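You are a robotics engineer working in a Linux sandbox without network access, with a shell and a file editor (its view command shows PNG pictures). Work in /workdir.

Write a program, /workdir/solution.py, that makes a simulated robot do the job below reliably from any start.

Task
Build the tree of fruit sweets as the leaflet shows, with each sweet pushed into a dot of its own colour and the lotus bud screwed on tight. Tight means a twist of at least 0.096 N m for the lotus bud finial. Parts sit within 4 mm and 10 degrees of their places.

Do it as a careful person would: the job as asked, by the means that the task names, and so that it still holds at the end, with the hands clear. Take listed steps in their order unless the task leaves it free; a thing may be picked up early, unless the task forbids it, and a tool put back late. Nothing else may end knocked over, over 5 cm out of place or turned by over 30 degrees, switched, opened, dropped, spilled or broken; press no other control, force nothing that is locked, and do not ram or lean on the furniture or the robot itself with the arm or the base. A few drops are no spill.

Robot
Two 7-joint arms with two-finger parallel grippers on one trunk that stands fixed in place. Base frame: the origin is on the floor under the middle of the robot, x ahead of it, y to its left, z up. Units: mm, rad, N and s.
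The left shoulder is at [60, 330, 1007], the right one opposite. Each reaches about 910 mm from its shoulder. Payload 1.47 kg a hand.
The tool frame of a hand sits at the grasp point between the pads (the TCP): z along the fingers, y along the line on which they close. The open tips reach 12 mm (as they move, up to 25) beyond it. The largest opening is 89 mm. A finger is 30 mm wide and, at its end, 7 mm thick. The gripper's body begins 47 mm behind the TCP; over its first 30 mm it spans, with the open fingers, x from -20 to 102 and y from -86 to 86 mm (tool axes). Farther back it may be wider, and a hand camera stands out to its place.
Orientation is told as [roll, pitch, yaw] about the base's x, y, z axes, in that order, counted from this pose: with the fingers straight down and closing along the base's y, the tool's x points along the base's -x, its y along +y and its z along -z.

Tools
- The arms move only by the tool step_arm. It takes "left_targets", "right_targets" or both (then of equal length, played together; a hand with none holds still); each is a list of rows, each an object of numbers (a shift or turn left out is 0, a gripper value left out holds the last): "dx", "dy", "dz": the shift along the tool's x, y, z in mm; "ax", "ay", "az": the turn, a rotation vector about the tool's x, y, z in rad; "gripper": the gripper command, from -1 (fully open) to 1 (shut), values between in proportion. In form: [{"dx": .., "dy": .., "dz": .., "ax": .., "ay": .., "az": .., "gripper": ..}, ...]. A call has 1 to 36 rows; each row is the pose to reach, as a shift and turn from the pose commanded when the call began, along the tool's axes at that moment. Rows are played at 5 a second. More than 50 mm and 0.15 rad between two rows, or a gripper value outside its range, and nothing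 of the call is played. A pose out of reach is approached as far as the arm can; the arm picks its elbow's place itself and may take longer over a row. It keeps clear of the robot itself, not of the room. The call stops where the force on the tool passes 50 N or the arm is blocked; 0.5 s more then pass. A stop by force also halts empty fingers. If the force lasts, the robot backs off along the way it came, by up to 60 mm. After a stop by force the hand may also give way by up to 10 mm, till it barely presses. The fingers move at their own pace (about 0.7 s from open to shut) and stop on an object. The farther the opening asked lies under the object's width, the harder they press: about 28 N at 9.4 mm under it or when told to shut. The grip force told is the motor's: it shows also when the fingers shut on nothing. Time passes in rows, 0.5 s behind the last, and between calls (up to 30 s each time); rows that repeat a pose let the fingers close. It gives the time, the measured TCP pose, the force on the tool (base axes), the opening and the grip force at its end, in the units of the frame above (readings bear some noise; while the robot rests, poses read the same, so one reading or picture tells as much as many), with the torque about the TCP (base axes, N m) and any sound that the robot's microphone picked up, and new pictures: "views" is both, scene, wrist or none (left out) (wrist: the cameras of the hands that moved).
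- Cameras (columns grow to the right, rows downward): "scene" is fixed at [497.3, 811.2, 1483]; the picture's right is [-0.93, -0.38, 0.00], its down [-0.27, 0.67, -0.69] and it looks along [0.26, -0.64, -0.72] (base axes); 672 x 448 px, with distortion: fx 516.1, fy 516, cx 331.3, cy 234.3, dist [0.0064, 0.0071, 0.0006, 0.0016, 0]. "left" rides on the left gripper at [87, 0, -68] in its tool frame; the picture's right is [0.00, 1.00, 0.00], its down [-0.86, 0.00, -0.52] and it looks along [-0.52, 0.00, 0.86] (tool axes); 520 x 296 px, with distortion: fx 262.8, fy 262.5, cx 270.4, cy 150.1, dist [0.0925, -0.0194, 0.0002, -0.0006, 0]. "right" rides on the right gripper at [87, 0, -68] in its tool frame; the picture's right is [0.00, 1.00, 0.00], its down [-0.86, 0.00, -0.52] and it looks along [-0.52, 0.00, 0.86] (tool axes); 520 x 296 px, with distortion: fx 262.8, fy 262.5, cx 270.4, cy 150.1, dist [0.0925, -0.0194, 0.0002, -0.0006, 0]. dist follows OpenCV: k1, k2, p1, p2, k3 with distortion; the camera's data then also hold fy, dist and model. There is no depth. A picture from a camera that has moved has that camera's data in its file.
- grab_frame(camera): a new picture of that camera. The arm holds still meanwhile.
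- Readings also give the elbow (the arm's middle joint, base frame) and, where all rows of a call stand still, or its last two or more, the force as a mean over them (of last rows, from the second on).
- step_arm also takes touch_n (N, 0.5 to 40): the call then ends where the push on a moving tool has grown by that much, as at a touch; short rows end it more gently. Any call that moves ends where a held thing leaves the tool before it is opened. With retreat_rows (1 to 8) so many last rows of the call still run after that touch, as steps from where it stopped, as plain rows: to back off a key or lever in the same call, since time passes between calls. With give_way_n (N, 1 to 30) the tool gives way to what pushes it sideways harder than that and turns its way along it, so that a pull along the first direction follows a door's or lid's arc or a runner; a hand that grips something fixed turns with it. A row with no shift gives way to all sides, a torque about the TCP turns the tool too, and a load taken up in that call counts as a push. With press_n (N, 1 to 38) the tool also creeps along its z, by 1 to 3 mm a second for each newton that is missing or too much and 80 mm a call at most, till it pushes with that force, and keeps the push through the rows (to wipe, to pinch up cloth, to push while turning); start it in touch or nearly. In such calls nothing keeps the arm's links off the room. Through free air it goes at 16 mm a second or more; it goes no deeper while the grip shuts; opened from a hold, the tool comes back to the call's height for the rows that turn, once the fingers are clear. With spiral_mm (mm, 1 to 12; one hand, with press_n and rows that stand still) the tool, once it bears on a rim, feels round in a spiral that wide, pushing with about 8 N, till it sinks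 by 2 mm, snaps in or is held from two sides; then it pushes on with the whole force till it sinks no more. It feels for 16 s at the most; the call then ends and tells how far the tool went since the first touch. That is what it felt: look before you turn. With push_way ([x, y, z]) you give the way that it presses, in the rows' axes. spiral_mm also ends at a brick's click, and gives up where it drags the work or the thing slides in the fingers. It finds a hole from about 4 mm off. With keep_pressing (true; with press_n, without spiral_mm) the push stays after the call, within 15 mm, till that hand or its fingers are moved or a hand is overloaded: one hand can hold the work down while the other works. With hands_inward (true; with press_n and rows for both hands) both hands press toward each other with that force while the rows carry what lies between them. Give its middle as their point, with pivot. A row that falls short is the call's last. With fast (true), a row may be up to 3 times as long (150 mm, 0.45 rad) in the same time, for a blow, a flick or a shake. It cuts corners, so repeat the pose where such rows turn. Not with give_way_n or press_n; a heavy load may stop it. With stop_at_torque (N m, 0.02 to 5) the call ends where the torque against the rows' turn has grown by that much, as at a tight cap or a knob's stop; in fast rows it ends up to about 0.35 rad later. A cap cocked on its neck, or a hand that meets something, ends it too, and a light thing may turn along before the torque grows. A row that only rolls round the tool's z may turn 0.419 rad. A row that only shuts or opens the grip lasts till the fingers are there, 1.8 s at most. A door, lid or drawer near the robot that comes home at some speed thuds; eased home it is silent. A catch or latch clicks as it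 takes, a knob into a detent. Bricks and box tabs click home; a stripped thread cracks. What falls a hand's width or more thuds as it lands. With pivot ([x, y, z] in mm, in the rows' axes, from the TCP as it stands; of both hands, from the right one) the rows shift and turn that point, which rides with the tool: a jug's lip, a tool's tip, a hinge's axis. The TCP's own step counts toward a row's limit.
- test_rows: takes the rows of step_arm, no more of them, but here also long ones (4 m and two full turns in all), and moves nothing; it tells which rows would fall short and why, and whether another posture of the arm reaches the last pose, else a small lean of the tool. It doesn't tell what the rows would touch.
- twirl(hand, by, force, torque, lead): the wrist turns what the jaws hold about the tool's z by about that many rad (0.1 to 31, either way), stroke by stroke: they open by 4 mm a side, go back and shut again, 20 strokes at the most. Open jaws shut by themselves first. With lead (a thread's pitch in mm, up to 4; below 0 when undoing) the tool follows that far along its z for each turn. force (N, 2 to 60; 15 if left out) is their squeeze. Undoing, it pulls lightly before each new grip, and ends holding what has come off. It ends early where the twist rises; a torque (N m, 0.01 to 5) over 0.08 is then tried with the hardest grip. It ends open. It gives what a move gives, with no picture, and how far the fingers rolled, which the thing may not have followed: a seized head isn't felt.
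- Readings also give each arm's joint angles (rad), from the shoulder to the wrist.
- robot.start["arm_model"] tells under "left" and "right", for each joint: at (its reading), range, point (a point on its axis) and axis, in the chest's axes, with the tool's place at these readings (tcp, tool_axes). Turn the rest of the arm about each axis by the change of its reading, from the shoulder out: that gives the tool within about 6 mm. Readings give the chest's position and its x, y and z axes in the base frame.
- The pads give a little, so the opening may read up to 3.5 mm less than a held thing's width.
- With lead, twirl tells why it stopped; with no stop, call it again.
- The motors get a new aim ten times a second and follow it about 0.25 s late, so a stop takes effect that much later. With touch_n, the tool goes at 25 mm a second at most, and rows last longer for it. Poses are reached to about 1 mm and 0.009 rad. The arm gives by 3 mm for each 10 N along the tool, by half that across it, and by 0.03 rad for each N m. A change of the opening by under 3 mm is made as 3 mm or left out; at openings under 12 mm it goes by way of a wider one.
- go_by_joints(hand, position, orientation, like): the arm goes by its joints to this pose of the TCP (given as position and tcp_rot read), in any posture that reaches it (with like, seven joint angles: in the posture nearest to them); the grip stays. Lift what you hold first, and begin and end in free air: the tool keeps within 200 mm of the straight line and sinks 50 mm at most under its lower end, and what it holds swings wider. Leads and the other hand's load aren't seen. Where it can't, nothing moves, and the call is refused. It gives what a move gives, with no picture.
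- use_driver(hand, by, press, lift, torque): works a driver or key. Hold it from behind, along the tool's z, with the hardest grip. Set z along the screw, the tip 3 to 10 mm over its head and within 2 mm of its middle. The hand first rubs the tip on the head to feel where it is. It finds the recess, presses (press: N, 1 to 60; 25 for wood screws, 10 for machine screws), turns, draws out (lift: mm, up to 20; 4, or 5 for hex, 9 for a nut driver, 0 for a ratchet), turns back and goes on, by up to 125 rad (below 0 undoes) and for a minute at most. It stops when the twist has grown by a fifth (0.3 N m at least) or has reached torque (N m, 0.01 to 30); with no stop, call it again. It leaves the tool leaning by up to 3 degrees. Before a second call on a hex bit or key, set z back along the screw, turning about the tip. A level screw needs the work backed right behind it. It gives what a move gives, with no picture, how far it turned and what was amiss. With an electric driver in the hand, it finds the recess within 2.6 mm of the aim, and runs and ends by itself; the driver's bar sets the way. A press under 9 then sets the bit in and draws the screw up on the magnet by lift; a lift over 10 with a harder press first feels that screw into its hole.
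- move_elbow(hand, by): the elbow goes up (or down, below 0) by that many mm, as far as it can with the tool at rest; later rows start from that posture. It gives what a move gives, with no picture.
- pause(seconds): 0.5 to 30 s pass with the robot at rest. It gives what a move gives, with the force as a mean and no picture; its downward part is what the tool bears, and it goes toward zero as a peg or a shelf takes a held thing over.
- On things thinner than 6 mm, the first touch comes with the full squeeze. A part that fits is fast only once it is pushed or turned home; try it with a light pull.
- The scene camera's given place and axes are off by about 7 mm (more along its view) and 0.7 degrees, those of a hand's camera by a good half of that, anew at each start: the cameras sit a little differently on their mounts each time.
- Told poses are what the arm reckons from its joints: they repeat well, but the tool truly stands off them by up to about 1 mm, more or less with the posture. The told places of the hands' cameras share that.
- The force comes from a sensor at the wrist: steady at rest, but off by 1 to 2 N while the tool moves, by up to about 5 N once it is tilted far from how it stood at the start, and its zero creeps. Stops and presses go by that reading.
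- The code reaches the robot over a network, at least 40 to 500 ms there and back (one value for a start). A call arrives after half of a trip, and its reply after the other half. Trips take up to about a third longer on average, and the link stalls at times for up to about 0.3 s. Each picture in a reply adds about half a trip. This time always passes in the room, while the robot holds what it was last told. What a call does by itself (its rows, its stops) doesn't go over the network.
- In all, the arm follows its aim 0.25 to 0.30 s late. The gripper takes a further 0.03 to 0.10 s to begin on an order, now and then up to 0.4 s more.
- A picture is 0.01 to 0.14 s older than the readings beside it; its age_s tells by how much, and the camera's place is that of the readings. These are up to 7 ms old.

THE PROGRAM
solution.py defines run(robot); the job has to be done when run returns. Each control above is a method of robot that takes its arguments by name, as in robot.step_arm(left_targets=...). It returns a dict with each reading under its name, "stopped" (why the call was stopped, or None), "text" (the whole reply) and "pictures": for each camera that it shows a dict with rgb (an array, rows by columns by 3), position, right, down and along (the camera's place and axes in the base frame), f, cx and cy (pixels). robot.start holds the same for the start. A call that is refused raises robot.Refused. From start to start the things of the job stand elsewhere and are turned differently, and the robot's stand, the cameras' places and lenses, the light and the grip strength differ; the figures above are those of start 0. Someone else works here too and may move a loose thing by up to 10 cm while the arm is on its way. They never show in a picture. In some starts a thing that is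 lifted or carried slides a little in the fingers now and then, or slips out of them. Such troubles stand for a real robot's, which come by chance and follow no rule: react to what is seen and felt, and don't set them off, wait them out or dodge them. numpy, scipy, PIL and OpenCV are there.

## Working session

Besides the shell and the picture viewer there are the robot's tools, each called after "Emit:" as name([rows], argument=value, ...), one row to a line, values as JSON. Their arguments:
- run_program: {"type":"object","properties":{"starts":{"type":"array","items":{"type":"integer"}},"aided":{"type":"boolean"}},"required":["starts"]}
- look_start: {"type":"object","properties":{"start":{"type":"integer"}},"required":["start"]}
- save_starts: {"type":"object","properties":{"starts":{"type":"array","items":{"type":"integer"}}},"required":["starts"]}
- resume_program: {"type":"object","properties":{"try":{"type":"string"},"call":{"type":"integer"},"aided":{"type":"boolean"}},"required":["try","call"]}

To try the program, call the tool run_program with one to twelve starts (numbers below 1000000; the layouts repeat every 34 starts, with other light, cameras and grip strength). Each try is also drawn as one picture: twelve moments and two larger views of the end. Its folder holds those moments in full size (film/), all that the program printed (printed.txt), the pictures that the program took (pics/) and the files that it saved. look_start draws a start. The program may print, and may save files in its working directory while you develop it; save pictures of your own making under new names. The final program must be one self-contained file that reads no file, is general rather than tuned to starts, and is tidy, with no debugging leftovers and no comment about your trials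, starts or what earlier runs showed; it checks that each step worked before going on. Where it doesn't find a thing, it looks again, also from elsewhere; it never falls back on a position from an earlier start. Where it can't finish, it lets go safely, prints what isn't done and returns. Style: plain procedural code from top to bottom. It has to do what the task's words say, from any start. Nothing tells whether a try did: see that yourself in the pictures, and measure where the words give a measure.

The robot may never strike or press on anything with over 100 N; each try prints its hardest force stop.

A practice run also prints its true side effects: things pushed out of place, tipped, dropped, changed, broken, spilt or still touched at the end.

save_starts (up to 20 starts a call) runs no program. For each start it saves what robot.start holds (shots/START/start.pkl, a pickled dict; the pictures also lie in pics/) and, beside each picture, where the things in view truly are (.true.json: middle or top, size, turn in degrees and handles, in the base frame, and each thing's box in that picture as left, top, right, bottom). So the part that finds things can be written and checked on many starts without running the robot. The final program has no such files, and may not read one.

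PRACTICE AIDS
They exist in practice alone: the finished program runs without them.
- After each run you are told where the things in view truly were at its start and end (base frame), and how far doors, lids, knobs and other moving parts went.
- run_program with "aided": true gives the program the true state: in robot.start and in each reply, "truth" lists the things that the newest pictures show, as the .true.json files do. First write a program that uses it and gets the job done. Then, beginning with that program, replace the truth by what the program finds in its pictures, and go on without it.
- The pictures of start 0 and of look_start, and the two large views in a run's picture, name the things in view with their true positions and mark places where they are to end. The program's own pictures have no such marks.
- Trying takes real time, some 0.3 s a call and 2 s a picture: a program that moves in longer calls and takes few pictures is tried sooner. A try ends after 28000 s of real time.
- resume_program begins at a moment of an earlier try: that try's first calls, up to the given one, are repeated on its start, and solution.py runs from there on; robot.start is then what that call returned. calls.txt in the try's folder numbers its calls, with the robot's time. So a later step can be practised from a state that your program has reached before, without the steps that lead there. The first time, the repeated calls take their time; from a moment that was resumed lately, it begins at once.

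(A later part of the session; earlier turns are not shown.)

Emit:
run_program(starts=[115,329,343,315,321,397,385,353,318,324,325,373], aided=true)

```text
start 115: the program ran to its end; ended at 892 s after 346 calls; force stops 0; side effects: none; picture: runs/023_start115/film.png
truly, at the start (base frame, mm): gold pedestal middle [698.0, 142.0, 752.0], turned -81.0 degrees; large leaf tier middle [804.0, 391.0, 756.0], turned -88.0 degrees; mango sweet middle [624.0, -101.0, 751.0], turned -97.0 degrees; chilli sweet middle [663.0, -150.0, 754.0], turned -97.0 degrees; mango sweet middle [570.0, -183.0, 751.0], turned -97.0 degrees; chilli sweet middle [613.0, -188.0, 754.0], turned -97.0 degrees; mango sweet middle [581.0, -96.0, 751.0], turned -97.0 degrees; chilli sweet middle [652.0, -238.0, 754.0], turned -97.0 degrees; medium leaf tier middle [815.0, -97.0, 757.0], turned -76.0 degrees; orange sweet middle [630.0, -57.0, 746.0], turned -97.0 degrees; mangosteen sweet middle [668.0, -107.0, 747.0], turned -97.0 degrees; orange sweet middle [608.0, -232.0, 746.0], turned -97.0 degrees; mangosteen sweet middle [575.0, -139.0, 747.0], turned -97.0 degrees; orange sweet middle [673.0, -63.0, 746.0], turned -97.0 degrees; mangosteen sweet middle [564.0, -227.0, 747.0], turned -97.0 degrees; small leaf tier middle [612.0, 355.0, 756.0], turned -91.0 degrees
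truly, at the end (base frame, mm): large leaf tier middle [598.0, 125.0, 808.0], turned -83.0 degrees; mango sweet middle [566.0, 49.0, 797.0], turned -62.0 degrees; chilli sweet middle [517.0, 114.0, 800.0], turned -66.0 degrees; mango sweet middle [548.0, 190.0, 797.0], turned -105.0 degrees; chilli sweet middle [630.0, 201.0, 799.0], turned -89.0 degrees; mango sweet middle [679.0, 135.0, 796.0], turned -63.0 degrees; chilli sweet middle [647.0, 59.0, 799.0], turned -77.0 degrees; medium leaf tier middle [598.0, 125.0, 868.0], turned -86.0 degrees; orange sweet middle [641.0, 154.0, 851.0], turned -62.0 degrees; orange sweet middle [602.0, 72.0, 851.0], turned -37.0 degrees; mangosteen sweet middle [645.0, 101.0, 852.0], turned -74.0 degrees; orange sweet middle [550.0, 147.0, 851.0], turned -132.0 degrees; mangosteen sweet middle [594.0, 177.0, 852.0], turned -40.0 degrees; small leaf tier middle [598.0, 124.0, 928.0], turned -85.0 degrees; rose apple sweet middle [584.0, 94.0, 914.0], turned -49.0 degrees; rose apple sweet middle [632.0, 127.0, 914.0], turned -72.0 degrees
Done: the tree is built and the bud is tight.
real 3157 calls 346

start 329: the program ran to its end; ended at 960 s after 356 calls; force stops 0; side effects: none; picture: runs/023_start329/film.png
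truly, at the start (base frame, mm): gold pedestal middle [732.0, 166.0, 752.0], turned -70.0 degrees; large leaf tier middle [805.0, 382.0, 756.0], turned -94.0 degrees; mango sweet middle [620.0, -82.0, 751.0], turned -91.0 degrees; chilli sweet middle [664.0, -127.0, 754.0], turned -91.0 degrees; mango sweet middle [575.0, -170.0, 751.0], turned -91.0 degrees; chilli sweet middle [619.0, -170.0, 754.0], turned -91.0 degrees; mango sweet middle [576.0, -82.0, 751.0], turned -91.0 degrees; chilli sweet middle [663.0, -215.0, 754.0], turned -91.0 degrees; medium leaf tier middle [830.0, -60.0, 757.0], turned -78.0 degrees; orange sweet middle [621.0, -38.0, 746.0], turned -91.0 degrees; mangosteen sweet middle [664.0, -83.0, 747.0], turned -91.0 degrees; orange sweet middle [619.0, -214.0, 746.0], turned -91.0 degrees; mangosteen sweet middle [576.0, -126.0, 747.0], turned -91.0 degrees; orange sweet middle [665.0, -39.0, 746.0], turned -91.0 degrees; mangosteen sweet middle [575.0, -214.0, 747.0], turned -91.0 degrees; small leaf tier middle [618.0, 339.0, 756.0], turned -111.0 degrees
truly, at the end (base frame, mm): gold pedestal middle [619.0, 133.0, 752.0], turned -70.0 degrees; large leaf tier middle [619.0, 133.0, 808.0], turned -72.0 degrees; mango sweet middle [559.0, 188.0, 797.0], turned -109.0 degrees; chilli sweet middle [541.0, 108.0, 800.0], turned -62.0 degrees; mango sweet middle [602.0, 53.0, 797.0], turned -110.0 degrees; chilli sweet middle [637.0, 213.0, 799.0], turned -82.0 degrees; mango sweet middle [698.0, 157.0, 796.0], turned -64.0 degrees; chilli sweet middle [680.0, 77.0, 799.0], turned -71.0 degrees; medium leaf tier middle [619.0, 133.0, 868.0], turned -75.0 degrees; orange sweet middle [657.0, 169.0, 851.0], turned -43.0 degrees; orange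 sweet middle [569.0, 147.0, 851.0], turned -85.0 degrees; mangosteen sweet middle [670.0, 118.0, 852.0], turned -71.0 degrees; orange sweet middle [633.0, 82.0, 851.0], turned -107.0 degrees; mangosteen sweet middle [581.0, 96.0, 852.0], turned -74.0 degrees; small leaf tier middle [619.0, 133.0, 928.0], turned 164.0 degrees; rose apple sweet middle [609.0, 100.0, 914.0], turned -32.0 degrees
Done: the tree is built and the bud is tight.
real 3407 calls 356

start 343: the program ran to its end; ended at 74 s after 40 calls; force stops 0; side effects: none; picture: runs/023_start343/film.png
truly, at the start (base frame, mm): gold pedestal middle [723.0, 166.0, 752.0], turned -88.0 degrees; large leaf tier middle [788.0, 405.0, 757.0], turned -98.0 degrees; mango sweet middle [605.0, -67.0, 751.0], turned -86.0 degrees; chilli sweet middle [651.0, -108.0, 754.0], turned -86.0 degrees; mango sweet middle [566.0, -158.0, 751.0], turned -86.0 degrees; chilli sweet middle [610.0, -155.0, 754.0], turned -86.0 degrees; mango sweet middle [561.0, -70.0, 751.0], turned -86.0 degrees; chilli sweet middle [657.0, -196.0, 754.0], turned -86.0 degrees; medium leaf tier middle [844.0, -70.0, 757.0], turned -108.0 degrees; orange sweet middle [602.0, -23.0, 746.0], turned -86.0 degrees; mangosteen sweet middle [648.0, -64.0, 747.0], turned -86.0 degrees; orange sweet middle [613.0, -199.0, 746.0], turned -86.0 degrees; mangosteen sweet middle [564.0, -114.0, 747.0], turned -86.0 degrees; orange sweet middle [645.0, -20.0, 746.0], turned -86.0 degrees; mangosteen sweet middle [569.0, -201.0, 747.0], turned -86.0 degrees; small leaf tier middle [596.0, 320.0, 756.0], turned -101.0 degrees
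truly, at the end (base frame, mm): gold pedestal middle [723.0, 166.0, 752.0], turned -88.0 degrees; large leaf tier middle [788.0, 405.0, 757.0], turned -98.0 degrees; mango sweet middle [605.0, -67.0, 751.0], turned -86.0 degrees; mango sweet middle [566.0, -158.0, 751.0], turned -86.0 degrees; orange sweet middle [602.0, -23.0, 746.0], turned -86.0 degrees; orange sweet middle [613.0, -199.0, 746.0], turned -86.0 degrees; mangosteen sweet middle [569.0, -201.0, 747.0], turned -86.0 degrees; small leaf tier middle [596.0, 320.0, 756.0], turned -101.0 degrees; rose apple sweet middle [558.0, -26.0, 749.0], turned -86.0 degrees; lotus bud finial middle [584.0, 476.0, 744.0], turned -103.0 degrees
Not done: the left camera cannot be calibrated. Missing from the tree: large tier, medium tier, small tier, th
real 172 calls 40

start 315: the program ran to its end; ended at 896 s after 362 calls; force stops 0; side effects: none; picture: runs/023_start315/film.png
truly, at the start (base frame, mm): gold pedestal middle [753.0, 191.0, 752.0], turned -109.0 degrees; large leaf tier middle [768.0, 446.0, 756.0], turned -89.0 degrees; mango sweet middle [605.0, -36.0, 751.0], turned -95.0 degrees; chilli sweet middle [645.0, -83.0, 754.0], turned -95.0 degrees; mango sweet middle [554.0, -120.0, 751.0], turned -95.0 degrees; chilli sweet middle [598.0, -124.0, 754.0], turned -95.0 degrees; mango sweet middle [561.0, -32.0, 751.0], turned -95.0 degrees; chilli sweet middle [638.0, -171.0, 754.0], turned -95.0 degrees; medium leaf tier middle [779.0, -7.0, 757.0], turned -104.0 degrees; orange sweet middle [608.0, 8.0, 746.0], turned -95.0 degrees; mangosteen sweet middle [649.0, -39.0, 747.0], turned -95.0 degrees; orange sweet middle [595.0, -167.0, 746.0], turned -95.0 degrees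; mangosteen sweet middle [558.0, -76.0, 747.0], turned -95.0 degrees; orange sweet middle [652.0, 5.0, 746.0], turned -95.0 degrees; mangosteen sweet middle [551.0, -164.0, 747.0], turned -95.0 degrees; small leaf tier middle [597.0, 248.0, 756.0], turned -96.0 degrees
truly, at the end (base frame, mm): large leaf tier middle [588.0, 177.0, 808.0], turned -112.0 degrees; mango sweet middle [524.0, 127.0, 796.0], turned -110.0 degrees; chilli sweet middle [600.0, 96.0, 799.0], turned -63.0 degrees; mango sweet middle [577.0, 259.0, 797.0], turned -52.0 degrees; chilli sweet middle [653.0, 228.0, 799.0], turned -89.0 degrees; mango sweet middle [664.0, 146.0, 796.0], turned -60.0 degrees; chilli sweet middle [512.0, 208.0, 800.0], turned -55.0 degrees; medium leaf tier middle [588.0, 177.0, 868.0], turned -115.0 degrees; orange sweet middle [640.0, 182.0, 851.0], turned -81.0 degrees; mangosteen sweet middle [619.0, 134.0, 852.0], turned -86.0 degrees; orange sweet middle [566.0, 129.0, 851.0], turned -70.0 degrees; mangosteen sweet middle [610.0, 225.0, 852.0], turned -17.0 degrees; orange sweet middle [557.0, 220.0, 851.0], turned -63.0 degrees; mangosteen sweet middle [536.0, 172.0, 852.0], turned -67.0 degrees; small leaf tier middle [588.0, 177.0, 928.0], turned -114.0 degrees; rose apple sweet middle [561.0, 157.0, 914.0], turned -79.0 degrees
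Done: the tree is built and the bud is tight.
real 3016 calls 362

start 321: the program ran to its end; ended at 979 s after 367 calls; force stops 0; side effects: none; picture: runs/023_start321/film.png
truly, at the start (base frame, mm): gold pedestal middle [742.0, 156.0, 752.0], turned -96.0 degrees; large leaf tier middle [800.0, 433.0, 756.0], turned -87.0 degrees; mango sweet middle [607.0, -70.0, 751.0], turned -90.0 degrees; chilli sweet middle [651.0, -114.0, 754.0], turned -90.0 degrees; mango sweet middle [562.0, -158.0, 751.0], turned -90.0 degrees; chilli sweet middle [606.0, -158.0, 754.0], turned -90.0 degrees; mango sweet middle [563.0, -70.0, 751.0], turned -90.0 degrees; chilli sweet middle [650.0, -202.0, 754.0], turned -90.0 degrees; medium leaf tier middle [830.0, -57.0, 757.0], turned -100.0 degrees; orange sweet middle [607.0, -26.0, 746.0], turned -90.0 degrees; mangosteen sweet middle [651.0, -70.0, 747.0], turned -90.0 degrees; orange sweet middle [606.0, -202.0, 746.0], turned -90.0 degrees; mangosteen sweet middle [563.0, -114.0, 747.0], turned -90.0 degrees; orange sweet middle [651.0, -26.0, 746.0], turned -90.0 degrees; mangosteen sweet middle [562.0, -202.0, 747.0], turned -90.0 degrees; small leaf tier middle [599.0, 338.0, 756.0], turned -79.0 degrees
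truly, at the end (base frame, mm): gold pedestal middle [600.0, 142.0, 752.0], turned -94.0 degrees; large leaf tier middle [600.0, 142.0, 808.0], turned -97.0 degrees; mango sweet middle [569.0, 218.0, 797.0], turned -106.0 degrees; chilli sweet middle [519.0, 153.0, 800.0], turned -62.0 degrees; mango sweet middle [551.0, 77.0, 797.0], turned -109.0 degrees; chilli sweet middle [650.0, 208.0, 799.0], turned -74.0 degrees; mango sweet middle [682.0, 132.0, 796.0], turned -65.0 degrees; chilli sweet middle [633.0, 67.0, 799.0], turned -76.0 degrees; medium leaf tier middle [600.0, 142.0, 868.0], turned -100.0 degrees; orange sweet middle [650.0, 160.0, 851.0], turned -70.0 degrees; mangosteen sweet middle [641.0, 109.0, 852.0], turned -70.0 degrees; orange sweet middle [592.0, 91.0, 851.0], turned -57.0 degrees; mangosteen sweet middle [609.0, 194.0, 852.0], turned -111.0 degrees; orange sweet middle [560.0, 176.0, 851.0], turned -84.0 degrees; mangosteen sweet middle [551.0, 125.0, 852.0], turned -69.0 degrees; small leaf tier middle [600.0, 142.0, 928.0], turned -99.0 degrees
Done: the tree is built and the bud is tight.
real 3160 calls 367

start 397: the program ran to its end; ended at 1021 s after 364 calls; force stops 0; side effects: none; picture: runs/023_start397/film.png
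truly, at the start (base frame, mm): gold pedestal middle [732.0, 166.0, 752.0], turned -70.0 degrees; large leaf tier middle [805.0, 382.0, 756.0], turned -94.0 degrees; mango sweet middle [620.0, -82.0, 751.0], turned -91.0 degrees; chilli sweet middle [664.0, -127.0, 754.0], turned -91.0 degrees; mango sweet middle [575.0, -170.0, 751.0], turned -91.0 degrees; chilli sweet middle [619.0, -170.0, 754.0], turned -91.0 degrees; mango sweet middle [576.0, -82.0, 751.0], turned -91.0 degrees; chilli sweet middle [663.0, -215.0, 754.0], turned -91.0 degrees; medium leaf tier middle [830.0, -60.0, 757.0], turned -78.0 degrees; orange sweet middle [621.0, -38.0, 746.0], turned -91.0 degrees; mangosteen sweet middle [664.0, -83.0, 747.0], turned -91.0 degrees; orange sweet middle [619.0, -214.0, 746.0], turned -91.0 degrees; mangosteen sweet middle [576.0, -126.0, 747.0], turned -91.0 degrees; orange sweet middle [665.0, -39.0, 746.0], turned -91.0 degrees; mangosteen sweet middle [575.0, -214.0, 747.0], turned -91.0 degrees; small leaf tier middle [618.0, 339.0, 756.0], turned -111.0 degrees
truly, at the end (base frame, mm): large leaf tier middle [607.0, 133.0, 808.0], turned -73.0 degrees; mango sweet middle [589.0, 53.0, 797.0], turned -110.0 degrees; chilli sweet middle [625.0, 213.0, 799.0], turned -82.0 degrees; mango sweet middle [685.0, 157.0, 796.0], turned -64.0 degrees; medium leaf tier middle [607.0, 133.0, 868.0], turned -76.0 degrees; orange sweet middle [644.0, 169.0, 851.0], turned -42.0 degrees; mangosteen sweet middle [657.0, 118.0, 852.0], turned -72.0 degrees; orange sweet middle [619.0, 82.0, 851.0], turned -109.0 degrees; mangosteen sweet middle [569.0, 96.0, 852.0], turned -74.0 degrees; small leaf tier middle [606.0, 133.0, 928.0], turned 162.0 degrees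; rose apple sweet middle [596.0, 101.0, 914.0], turned -34.0 degrees; rose apple sweet middle [639.0, 140.0, 914.0], turned -49.0 degrees; rose apple sweet middle [583.0, 158.0, 914.0], turned -97.0 degrees; lotus bud finial middle [606.0, 133.0, 976.0], turned -132.0 degrees
Done: the tree is built and the bud is tight.
real 3230 calls 364

start 385: the program ran to its end; ended at 939 s after 365 calls; force stops 0; side effects: none; picture: runs/023_start385/film.png
truly, at the start (base frame, mm): gold pedestal middle [702.0, 170.0, 752.0], turned -110.0 degrees; large leaf tier middle [795.0, 401.0, 756.0], turned -82.0 degrees; mango sweet middle [607.0, -79.0, 751.0], turned -82.0 degrees; chilli sweet middle [656.0, -116.0, 754.0], turned -82.0 degrees; mango sweet middle [576.0, -172.0, 751.0], turned -82.0 degrees; chilli sweet middle [619.0, -166.0, 754.0], turned -82.0 degrees; mango sweet middle [563.0, -85.0, 751.0], turned -82.0 degrees; chilli sweet middle [669.0, -203.0, 754.0], turned -82.0 degrees; medium leaf tier middle [824.0, -100.0, 757.0], turned -91.0 degrees; orange sweet middle [601.0, -35.0, 746.0], turned -82.0 degrees; mangosteen sweet middle [650.0, -73.0, 747.0], turned -82.0 degrees; orange sweet middle [625.0, -210.0, 746.0], turned -82.0 degrees; mangosteen sweet middle [569.0, -129.0, 747.0], turned -82.0 degrees; orange sweet middle [644.0, -29.0, 746.0], turned -82.0 degrees; mangosteen sweet middle [582.0, -216.0, 747.0], turned -82.0 degrees; small leaf tier middle [593.0, 360.0, 756.0], turned -90.0 degrees
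truly, at the end (base frame, mm): large leaf tier middle [587.0, 134.0, 808.0], turned -112.0 degrees; mango sweet middle [576.0, 214.0, 797.0], turned -61.0 degrees; chilli sweet middle [652.0, 184.0, 799.0], turned -70.0 degrees; mango sweet middle [524.0, 83.0, 797.0], turned -52.0 degrees; mango sweet middle [664.0, 103.0, 796.0], turned -67.0 degrees; chilli sweet middle [600.0, 52.0, 799.0], turned -62.0 degrees; medium leaf tier middle [587.0, 134.0, 868.0], turned -115.0 degrees; orange sweet middle [640.0, 139.0, 851.0], turned -68.0 degrees; mangosteen sweet middle [618.0, 91.0, 852.0], turned -76.0 degrees; orange sweet middle [566.0, 86.0, 851.0], turned -61.0 degrees; mangosteen sweet middle [610.0, 181.0, 852.0], turned -16.0 degrees; orange sweet middle [557.0, 176.0, 851.0], turned -54.0 degrees; mangosteen sweet middle [535.0, 129.0, 852.0], turned -56.0 degrees; small leaf tier middle [588.0, 134.0, 928.0], turned -115.0 degrees; rose apple sweet middle [560.0, 115.0, 914.0], turned -62.0 degrees; rose apple sweet middle [585.0, 168.0, 914.0], turned -119.0 degrees
Done: the tree is built and the bud is tight.
real 3122 calls 365

start 353: the program ran to its end; ended at 959 s after 377 calls; force stops 0; side effects: none; picture: runs/023_start353/film.png
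truly, at the start (base frame, mm): gold pedestal middle [698.0, 142.0, 752.0], turned -81.0 degrees; large leaf tier middle [804.0, 391.0, 756.0], turned -88.0 degrees; mango sweet middle [624.0, -101.0, 751.0], turned -97.0 degrees; chilli sweet middle [663.0, -150.0, 754.0], turned -97.0 degrees; mango sweet middle [570.0, -183.0, 751.0], turned -97.0 degrees; chilli sweet middle [613.0, -188.0, 754.0], turned -97.0 degrees; mango sweet middle [581.0, -96.0, 751.0], turned -97.0 degrees; chilli sweet middle [652.0, -238.0, 754.0], turned -97.0 degrees; medium leaf tier middle [815.0, -97.0, 757.0], turned -76.0 degrees; orange sweet middle [630.0, -57.0, 746.0], turned -97.0 degrees; mangosteen sweet middle [668.0, -107.0, 747.0], turned -97.0 degrees; orange sweet middle [608.0, -232.0, 746.0], turned -97.0 degrees; mangosteen sweet middle [575.0, -139.0, 747.0], turned -97.0 degrees; orange sweet middle [673.0, -63.0, 746.0], turned -97.0 degrees; mangosteen sweet middle [564.0, -227.0, 747.0], turned -97.0 degrees; small leaf tier middle [612.0, 355.0, 756.0], turned -91.0 degrees
truly, at the end (base frame, mm): gold pedestal middle [607.0, 125.0, 752.0], turned -80.0 degrees; large leaf tier middle [607.0, 125.0, 808.0], turned -83.0 degrees; mango sweet middle [575.0, 50.0, 797.0], turned -63.0 degrees; chilli sweet middle [526.0, 114.0, 800.0], turned -66.0 degrees; mango sweet middle [557.0, 191.0, 797.0], turned -47.0 degrees; chilli sweet middle [639.0, 201.0, 799.0], turned -88.0 degrees; mango sweet middle [689.0, 135.0, 796.0], turned -65.0 degrees; chilli sweet middle [656.0, 61.0, 799.0], turned -78.0 degrees; medium leaf tier middle [607.0, 125.0, 868.0], turned -85.0 degrees; orange sweet middle [650.0, 155.0, 851.0], turned -63.0 degrees; mangosteen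 sweet middle [603.0, 178.0, 852.0], turned -111.0 degrees; orange sweet middle [612.0, 73.0, 851.0], turned -47.0 degrees; mangosteen sweet middle [654.0, 103.0, 852.0], turned -82.0 degrees; orange sweet middle [560.0, 148.0, 851.0], turned -111.0 degrees; small leaf tier middle [607.0, 125.0, 928.0], turned -86.0 degrees; rose apple sweet middle [592.0, 95.0, 914.0], turned -51.0 degrees
Done: the tree is built and the bud is tight.
real 3343 calls 377

start 318: the program ran to its end; ended at 948 s after 382 calls; force stops 0; side effects: none; picture: runs/023_start318/film.png
truly, at the start (base frame, mm): gold pedestal middle [767.0, 168.0, 752.0], turned -111.0 degrees; large leaf tier middle [784.0, 444.0, 756.0], turned -80.0 degrees; mango sweet middle [600.0, -100.0, 751.0], turned -86.0 degrees; chilli sweet middle [647.0, -141.0, 754.0], turned -86.0 degrees; mango sweet middle [562.0, -191.0, 751.0], turned -86.0 degrees; chilli sweet middle [606.0, -188.0, 754.0], turned -86.0 degrees; mango sweet middle [556.0, -103.0, 751.0], turned -86.0 degrees; chilli sweet middle [653.0, -228.0, 754.0], turned -86.0 degrees; medium leaf tier middle [799.0, -15.0, 757.0], turned -97.0 degrees; orange sweet middle [597.0, -56.0, 746.0], turned -86.0 degrees; mangosteen sweet middle [644.0, -97.0, 747.0], turned -86.0 degrees; orange sweet middle [609.0, -231.0, 746.0], turned -86.0 degrees; mangosteen sweet middle [559.0, -147.0, 747.0], turned -86.0 degrees; orange sweet middle [641.0, -53.0, 746.0], turned -86.0 degrees; mangosteen sweet middle [565.0, -234.0, 747.0], turned -86.0 degrees; small leaf tier middle [579.0, 239.0, 756.0], turned -87.0 degrees
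truly, at the end (base frame, mm): large leaf tier middle [593.0, 114.0, 808.0], turned -116.0 degrees; chilli sweet middle [661.0, 160.0, 799.0], turned -74.0 degrees; mango sweet middle [526.0, 67.0, 797.0], turned -56.0 degrees; chilli sweet middle [599.0, 31.0, 799.0], turned -70.0 degrees; mango sweet middle [587.0, 195.0, 797.0], turned -27.0 degrees; medium leaf tier middle [593.0, 114.0, 868.0], turned -119.0 degrees; orange sweet middle [646.0, 115.0, 851.0], turned -73.0 degrees; mangosteen sweet middle [620.0, 69.0, 852.0], turned -85.0 degrees; orange sweet middle [568.0, 67.0, 851.0], turned -64.0 degrees; mangosteen sweet middle [618.0, 160.0, 852.0], turned -18.0 degrees; orange sweet middle [566.0, 158.0, 851.0], turned -73.0 degrees; mangosteen sweet middle [541.0, 113.0, 852.0], turned -69.0 degrees; small leaf tier middle [593.0, 114.0, 928.0], turned -119.0 degrees; rose apple sweet middle [564.0, 97.0, 914.0], turned -67.0 degrees; rose apple sweet middle [592.0, 147.0, 914.0], turned -132.0 degrees; rose apple sweet middle [622.0, 97.0, 914.0], turned -72.0 degrees
Done: the tree is built and the bud is tight.
real 3077 calls 382

start 324: the program ran to its end; ended at 848 s after 357 calls; force stops 0; side effects: none; picture: runs/023_start324/film.png
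truly, at the start (base frame, mm): gold pedestal middle [721.0, 158.0, 752.0], turned -57.0 degrees; large leaf tier middle [786.0, 426.0, 757.0], turned -96.0 degrees; mango sweet middle [625.0, -51.0, 751.0], turned -95.0 degrees; chilli sweet middle [666.0, -98.0, 754.0], turned -95.0 degrees; mango sweet middle [574.0, -135.0, 751.0], turned -95.0 degrees; chilli sweet middle [618.0, -139.0, 754.0], turned -95.0 degrees; mango sweet middle [582.0, -47.0, 751.0], turned -95.0 degrees; chilli sweet middle [659.0, -186.0, 754.0], turned -95.0 degrees; medium leaf tier middle [802.0, -37.0, 757.0], turned -96.0 degrees; orange sweet middle [629.0, -7.0, 746.0], turned -95.0 degrees; mangosteen sweet middle [669.0, -55.0, 747.0], turned -95.0 degrees; orange sweet middle [615.0, -183.0, 746.0], turned -95.0 degrees; mangosteen sweet middle [578.0, -91.0, 747.0], turned -95.0 degrees; orange sweet middle [673.0, -11.0, 746.0], turned -95.0 degrees; mangosteen sweet middle [571.0, -179.0, 747.0], turned -95.0 degrees; small leaf tier middle [597.0, 326.0, 756.0], turned -92.0 degrees
truly, at the end (base frame, mm): gold pedestal middle [602.0, 165.0, 752.0], turned -57.0 degrees; large leaf tier middle [602.0, 165.0, 808.0], turned -60.0 degrees; mango sweet middle [602.0, 82.0, 797.0], turned -113.0 degrees; chilli sweet middle [674.0, 124.0, 799.0], turned -97.0 degrees; mango sweet middle [531.0, 206.0, 797.0], turned -53.0 degrees; chilli sweet middle [602.0, 247.0, 799.0], turned -87.0 degrees; mango sweet middle [673.0, 206.0, 796.0], turned -21.0 degrees; chilli sweet middle [531.0, 123.0, 800.0], turned -67.0 degrees; medium leaf tier middle [602.0, 165.0, 868.0], turned -63.0 degrees; orange sweet middle [630.0, 209.0, 851.0], turned -37.0 degrees; mangosteen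 sweet middle [574.0, 121.0, 852.0], turned -87.0 degrees; orange sweet middle [550.0, 168.0, 851.0], turned -88.0 degrees; mangosteen sweet middle [655.0, 162.0, 852.0], turned -75.0 degrees; orange sweet middle [627.0, 118.0, 851.0], turned -67.0 degrees; small leaf tier middle [602.0, 165.0, 928.0], turned -64.0 degrees; rose apple sweet middle [600.0, 132.0, 914.0], turned -29.0 degrees
Done: the tree is built and the bud is tight.
real 3025 calls 357

start 325: the program ran to its end; ended at 861 s after 345 calls; force stops 0; side effects: none; picture: runs/023_start325/film.png
truly, at the start (base frame, mm): gold pedestal middle [749.0, 153.0, 752.0], turned -97.0 degrees; large leaf tier middle [802.0, 387.0, 756.0], turned -81.0 degrees; mango sweet middle [624.0, -116.0, 751.0], turned -88.0 degrees; chilli sweet middle [670.0, -159.0, 754.0], turned -88.0 degrees; mango sweet middle [583.0, -205.0, 751.0], turned -88.0 degrees; chilli sweet middle [627.0, -204.0, 754.0], turned -88.0 degrees; mango sweet middle [580.0, -117.0, 751.0], turned -88.0 degrees; chilli sweet middle [672.0, -247.0, 754.0], turned -88.0 degrees; medium leaf tier middle [783.0, -63.0, 757.0], turned -88.0 degrees; orange sweet middle [623.0, -72.0, 746.0], turned -88.0 degrees; mangosteen sweet middle [668.0, -115.0, 747.0], turned -88.0 degrees; orange sweet middle [628.0, -248.0, 746.0], turned -88.0 degrees; mangosteen sweet middle [582.0, -161.0, 747.0], turned -88.0 degrees; orange sweet middle [667.0, -71.0, 746.0], turned -88.0 degrees; mangosteen sweet middle [584.0, -249.0, 747.0], turned -88.0 degrees; small leaf tier middle [597.0, 364.0, 756.0], turned -70.0 degrees
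truly, at the end (base frame, mm): gold pedestal middle [611.0, 101.0, 752.0], turned -96.0 degrees; large leaf tier middle [611.0, 101.0, 808.0], turned -99.0 degrees; mango sweet middle [583.0, 178.0, 797.0], turned -52.0 degrees; chilli sweet middle [531.0, 115.0, 800.0], turned -66.0 degrees; mango sweet middle [560.0, 38.0, 797.0], turned -62.0 degrees; chilli sweet middle [641.0, 24.0, 799.0], turned -75.0 degrees; mango sweet middle [692.0, 87.0, 796.0], turned -40.0 degrees; chilli sweet middle [664.0, 165.0, 799.0], turned -62.0 degrees; medium leaf tier middle [611.0, 101.0, 868.0], turned -102.0 degrees; orange sweet middle [662.0, 117.0, 851.0], turned -63.0 degrees; mangosteen sweet middle [650.0, 65.0, 852.0], turned -83.0 degrees; orange sweet middle [601.0, 50.0, 851.0], turned -56.0 degrees; orange sweet middle [573.0, 137.0, 851.0], turned -84.0 degrees; mangosteen sweet middle [562.0, 85.0, 852.0], turned -69.0 degrees; small leaf tier middle [611.0, 101.0, 928.0], turned -102.0 degrees; rose apple sweet middle [589.0, 76.0, 914.0], turned -64.0 degrees
Done: the tree is built and the bud is tight.
real 3159 calls 345

start 373: the program ran to its end; ended at 815 s after 388 calls; force stops 0; side effects: chup bud on the floor; picture: runs/023_start373/film.png
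truly, at the start (base frame, mm): gold pedestal middle [711.0, 144.0, 752.0], turned -75.0 degrees; large leaf tier middle [787.0, 364.0, 756.0], turned -81.0 degrees; mango sweet middle [634.0, -80.0, 751.0], turned -96.0 degrees; chilli sweet middle [673.0, -128.0, 754.0], turned -96.0 degrees; mango sweet middle [581.0, -163.0, 751.0], turned -96.0 degrees; chilli sweet middle [625.0, -167.0, 754.0], turned -96.0 degrees; mango sweet middle [590.0, -75.0, 751.0], turned -96.0 degrees; chilli sweet middle [664.0, -216.0, 754.0], turned -96.0 degrees; medium leaf tier middle [805.0, -40.0, 757.0], turned -103.0 degrees; orange sweet middle [639.0, -36.0, 746.0], turned -96.0 degrees; mangosteen sweet middle [678.0, -84.0, 747.0], turned -96.0 degrees; orange sweet middle [620.0, -211.0, 746.0], turned -96.0 degrees; mangosteen sweet middle [586.0, -119.0, 747.0], turned -96.0 degrees; orange sweet middle [682.0, -41.0, 746.0], turned -96.0 degrees; mangosteen sweet middle [577.0, -207.0, 747.0], turned -96.0 degrees; small leaf tier middle [595.0, 327.0, 756.0], turned -97.0 degrees
truly, at the end (base frame, mm): large leaf tier middle [611.0, 142.0, 808.0], turned -70.0 degrees; mango sweet middle [548.0, 194.0, 797.0], turned -91.0 degrees; mango sweet middle [597.0, 62.0, 797.0], turned -103.0 degrees; chilli sweet middle [625.0, 222.0, 799.0], turned -74.0 degrees; mango sweet middle [688.0, 170.0, 796.0], turned -55.0 degrees; chilli sweet middle [674.0, 90.0, 799.0], turned -71.0 degrees; medium leaf tier middle [611.0, 142.0, 868.0], turned -70.0 degrees; orange sweet middle [559.0, 151.0, 851.0], turned -80.0 degrees; mangosteen sweet middle [662.0, 133.0, 852.0], turned -62.0 degrees; orange sweet middle [628.0, 93.0, 851.0], turned -116.0 degrees; mangosteen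 sweet middle [577.0, 102.0, 852.0], turned -71.0 degrees; small leaf tier middle [610.0, 142.0, 928.0], turned -70.0 degrees; rose apple sweet middle [604.0, 109.0, 914.0], turned -35.0 degrees; rose apple sweet middle [642.0, 154.0, 914.0], turned -54.0 degrees; rose apple sweet middle [584.0, 164.0, 914.0], turned -92.0 degrees; lotus bud finial middle [1132.0, -309.0, 15.0], turned 147.0 degrees
Not done: the bud has fallen out of sight. Missing from the tree: the tightened bud and 0 sweets.
real 2371 calls 388
```

```bash
cd /workdir; cut -c1-200 runs/023_start343/dev.txt; cat dev/lp.py
```

```text
> survey real 0
  #1 4.0 l 0 [ 460.   530.5 1047. ] [   0.1    0.  -153.2] F [-0.2, 0.0, -0.1] T 0.01 w 88.7 0.0  
  #2 7.5 r 0 [ 459.7 -530.3 1047.2] [  0.1  -0.1 153.4] F [0.2, 0.0, -0.1] T -0.01 w 88.7 0.1  
> locate small tier real 17
  #3 11.2 l 8 [572.1 307.7 920.5] [  0.   25.8 177.6] F [-0.5, 0.4, 0.3] T -0.01 w 88.7 0.0  
  #4 look left
> measured_in small tier real 25
  = False [594. 308. 720.] -19.6 err [ -2. -12.] -8.6 foot 720.0
  #5 14.4 l 12 [609.3 355.5 916. ] [  -0.2    5.8 -108.1] F [-0.4, -0.1, -0.2] T -0.01 w 88.7 0.0  
  #6 look left
> measured_in small tier real 34
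  = True [593.3 321.6 720. ] -12.6 err [-2.7  1.6] -1.6 foot 720.0
  located small tier [593.3 321.6 720.   -0.2]
> locate large tier real 34
  #7 17.4 l 11 [768.7 392.8 921.1] [   0.    25.8 -174.8] F [-0.4, -0.5, 0.1] T 0.04 w 88.7 0.1  
  #8 look left
> measured_in large tier real 41
  = True [786.8 407.4 720. ] -8.6 err [-1.2  2.4] -0.6 foot 720.0
  located large tier [786.8 407.4 720.   -0.1]
> calibrate left real 41
  #9 22.1 l 20 [758.1 403.6 869.9] [-0.1 -0.1 48.4] F [-0.2, 0.5, -0.3] T 0.0 w 88.7 0.1  
  #10 look left
  #11 25.1 l 11 [757.6 403.8 869.4] [  0.    0.  117.1] F [-0.3, 0.2, -0.3] T 0.0 w 88.7 0.1  
  #12 look left
  #13 28.0 l 11 [758.3 404.5 870.9] [   0.1    0.1 -173.9] F [0.0, 0.4, -0.2] T 0.0 w 88.7 0.0  
  #14 look left
  #15 30.9 l 11 [758.  404.1 869.7] [   0.     0.  -105.1] F [0.0, 0.5, -0.3] T 0.01 w 88.7 0.1  
  #16 look left
> locate large tier real 75
  #17 34.7 l 11 [766.2 405.6 921.6] [  -0.1   25.8 -174. ] F [-0.2, 0.4, 0.0] T -0.02 w 88.7 0.1  
  #18 look left
> measured_in large tier real 82
  = True [786.8 407.7 720. ] -8.6 err [-1.2  2.7] -0.6 foot 720.0
  located large tier [786.8 407.7 720.   -0.2]
  #19 39.5 l 20 [758.1 404.8 869.7] [ 0.2  0.1 48.5] F [-0.2, 0.5, -0.3] T 0.0 w 88.7 0.1  
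  #20 look left
  #21 42.5 l 11 [758.  404.7 869.2] [  0.1   0.  117.4] F [0.2, 0.2, 0.0] T 0.0 w 88.7 0.0  
  #22 look left
  #23 45.4 l 11 [757.5 404.7 870.1] [   0.     0.1 -173.8] F [0.2, 0.1, -0.1] T 0.0 w 88.7 0.0  
  #24 look left
  #25 48.3 l 11 [757.9 404.4 869.6] [   0.     0.  -105.1] F [-0.5, 0.3, 0.2] T 0.0 w 88.7 0.1  
  #26 look left
> locate large tier real 113
  #27 52.1 l 11 [765.9 405.7 921.4] [  -0.3   25.7 -174. ] F [-0.2, 0.0, 0.0] T 0.01 w 88.7 0.0  
  #28 look left
> measured_in large tier real 121
  = True [786.6 407.5 720. ] -8.6 err [-1.4  2.5] -0.6 foot 720.0
  located large tier [786.6 407.5 720.   -0.2]
  #29 56.9 l 20 [757.4 403.8 869.5] [-0.1  0.  48.4] F [0.0, 0.4, -0.1] T 0.02 w 88.7 0.1  
  #30 look left
  #31 59.9 l 11 [758.4 404.  870.3] [ -0.1   0.  117.6] F [0.0, 0.4, 0.0] T 0.01 w 88.7 0.1  
  #32 look left
  #33 62.8 l 11 [758.2 404.5 870.2] [  -0.1    0.  -174.2] F [-0.1, 0.5, -0.3] T 0.0 w 88.7 0.1  
  #34 look left
  #35 65.7 l 11 [758.  404.2 870.2] [   0.    -0.1 -105.2] F [0.2, 0.2, -0.1] T 0.01 w 88.7 0.1  
  #36 look left
> locate large tier real 153
  #37 69.5 l 11 [766.  405.9 921.4] [   0.1   25.8 -173.8] F [-0.4, 0.4, 0.2] T -0.03 w 88.7 0.2  
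  #38 look left
> measured_in large tier real 162
  = True [786.9 407.6 720. ] -8.6 err [-1.1  2.6] -0.6 foot 720.0
  located large tier [786.9 407.6 720.   -0.1]
Not done: the left camera cannot be calibrated. Missing from the tree: large tier, medium tier, small tier, the tightened bud and 15 sweets.
  #39 72.1 l 9 [ 459.5  530.1 1047.3] [   0.1    0.1 -173.9] F [-0.2, 0.5, -0.3] T 0.0 w 88.7 0.1  
  #40 73.7 l 0 [ 459.7  530.1 1047.3] [  -0.1    0.  -153.4] F [0.2, 0.5, -0.1] T 0.0 w 88.7 0.1  
real 172 calls 40
# usage: lp.py out scale cols run:i,j,k ...
import pickle,sys,numpy as np,cv2
out,scale,cols=sys.argv[1],float(sys.argv[2]),int(sys.argv[3]); ims=[]
for a in sys.argv[4:]:
    run,idx=a.split(':'); L=pickle.load(open(f'/workdir/runs/{run}/log.pkl','rb'))
    for i in map(int,idx.split(',')):
        for c,p in L[i][2]['pictures'].items():
            im=cv2.resize(p['rgb'][...,::-1],None,fx=scale*520/p['rgb'].shape[1],fy=scale*296/p['rgb'].shape[0],interpolation=cv2.INTER_CUBIC).copy()
            cv2.putText(im,f'{run} {i} {c}',(3,12),0,0.42,(0,255,255),1); ims.append(im)
while len(ims)%cols: ims.append(ims[0]*0)
cv2.imwrite(out,np.vstack([np.hstack(ims[k:k+cols]) for k in range(0,len(ims),cols)]))
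```

```bash
cd /workdir; n=$(grep -n "screw_bud" runs/023_start373/dev.txt | head -1 | cut -d: -f1); sed -n "$n,+45p" runs/023_start373/dev.txt | cut -c1-260
```

```text
> screw_bud real 2108
  #342 712.1 l 17 [617.  511.5 816.4] [  -0.1   -0.3 -162. ] F [0.1, 0.1, -0.2] T -0.03 w 45.2 0.0  
  #343 look left
> measured_in bud real 2119
  = False [618. 512. 720.] 0.0
> locate bud real 2119
  #344 716.0 l 14 [598.1 505.4 920.5] [   0.    25.8 -162.1] F [-0.1, -0.2, -1.1] T -0.04 w 88.8 0.1  
  #345 look left
> measured_in bud real 2128
  = True [611.3 508.4 720. ] 0.0
  located bud [611.3 508.4 720.    0. ]
  #346 720.1 l 15 [610.4 508.3 817.8] [   0.     0.  -162.1] F [0.3, -0.1, 0.1] T -0.03 w 45.6 0.1  
  #347 look left
> measured_in bud real 2138
  = True [611.  508.3 720. ] 0.0
  #348 721.6 l 3 [611.6 508.7 796.1] [   0.     0.1 -162.1] F [0.3, -0.5, 0.2] T -0.02 w 45.6 0.1  
  #349 724.4 l 10 [611.3 508.7 752.3] [   0.     0.1 -162.1] F [0.2, -0.4, -0.2] T -0.02 w 45.6 0.1 touch 
  #350 725.6 l 1 [611.3 508.6 752.5] [   0.     0.1 -162.1] F [0.2, -0.3, -0.1] T -0.03 w 28.8 27.8  
  #351 727.1 l 4 [610.9 508.3 772.4] [   0.     0.1 -162.1] F [0.8, -0.1, -0.9] T -0.03 w 28.8 27.9  
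  #352 732.7 l 23 [612.  279.5 865.5] [  0.1  -0.1 175.2] F [0.0, 0.0, -0.1] T -0.02 w 0.0 22.1  stopped in row 23 (left hand): the held thing left the tool; the commanded pose is now the heard: thud
  #353 734.0 l 1 [612.  279.9 865.5] [  0.1  -0.1 175.2] F [0.3, 0.0, 0.0] T -0.02 w 45.2 0.0   heard: thud, thud, thud
  #354 735.5 l 4 [611.5 279.9 930.8] [  0.1  -0.1 175.2] F [0.4, -0.3, -0.6] T -0.03 w 45.2 0.1  
> recover real 2175
> find_fallen bud real 2175
  #355 738.4 l 11 [591.3 281.  920.6] [  0.   25.9 174.6] F [0.4, 0.3, -0.6] T -0.08 w 88.4 0.1  
  #356 look left
  #357 743.4 l 20 [629.8 326.6 915.4] [  -0.2    5.8 -110.7] F [0.5, 0.2, -0.4] T -0.03 w 88.4 0.1  
  #358 look left
  #359 749.0 l 23 [ 621.2  240.2 1008.7] [ -0.3   5.7 114.6] F [0.3, -0.2, -0.1] T -0.04 w 88.4 0.1  
  #360 750.9 l 6 [620.4 230.8 947.6] [  0.1   5.9 100.3] F [0.5, 0.2, -0.5] T -0.04 w 88.4 0.0  
  #361 look left
  #362 look scene
  #363 755.8 l 18 [ 676.4  541.9 1040.2] [   0.3   28.6 -160.8] F [0.5, 0.3, -0.9] T -0.08 w 88.4 0.0  
  #364 look left
  #365 758.4 l 7 [ 674.6  300.2 1039.9] [ -0.2  28.6 177.2] F [0.4, -0.3, -0.6] T -0.04 w 88.4 0.0  
  #366 look left
  #367 760.9 l 7 [ 676.2   60.  1039.8] [ -0.2  28.5 156.3] F [0.4, 0.1, -0.1] T -0.09 w 88.4 0.1  
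  #368 look left
> measured_in block real 2240
  = False [ 628.9 -123.   720. ] -6.0 err None
  #369 764.2 l 11 [860.4 200.  844. ] [ -0.1  25.8 170.5] F [0.6, 0.1, -0.5] T -0.07 w 88.4 0.1  
  #370 look left
  #371 769.8 l 22 [767.1 224.9 848.3] [  -0.1    5.6 -114.8] F [-0.2, -0.1, -0.2] T -0.03 w 88.4 0.0  
  #372 look left
  #373 775.4 l 23 [ 721.1  216.7 1008.2] [ -0.3   5.8 111. ] F [0.3, 0.2, -0.2] T -0.04 w 88.4 0.0  
  #374 777.6 l 7 [756.3 208.4 886.6] [ 0.   5.8 96.5] F [0.3, -0.1, 0.0] T -0.04 w 88.4 0.1  
```

```bash
cd /workdir; python dev/lp.py v/a.png 1.3 3 023_start343:0,10,12,14,16,8,4
```

```text
(no output)
```

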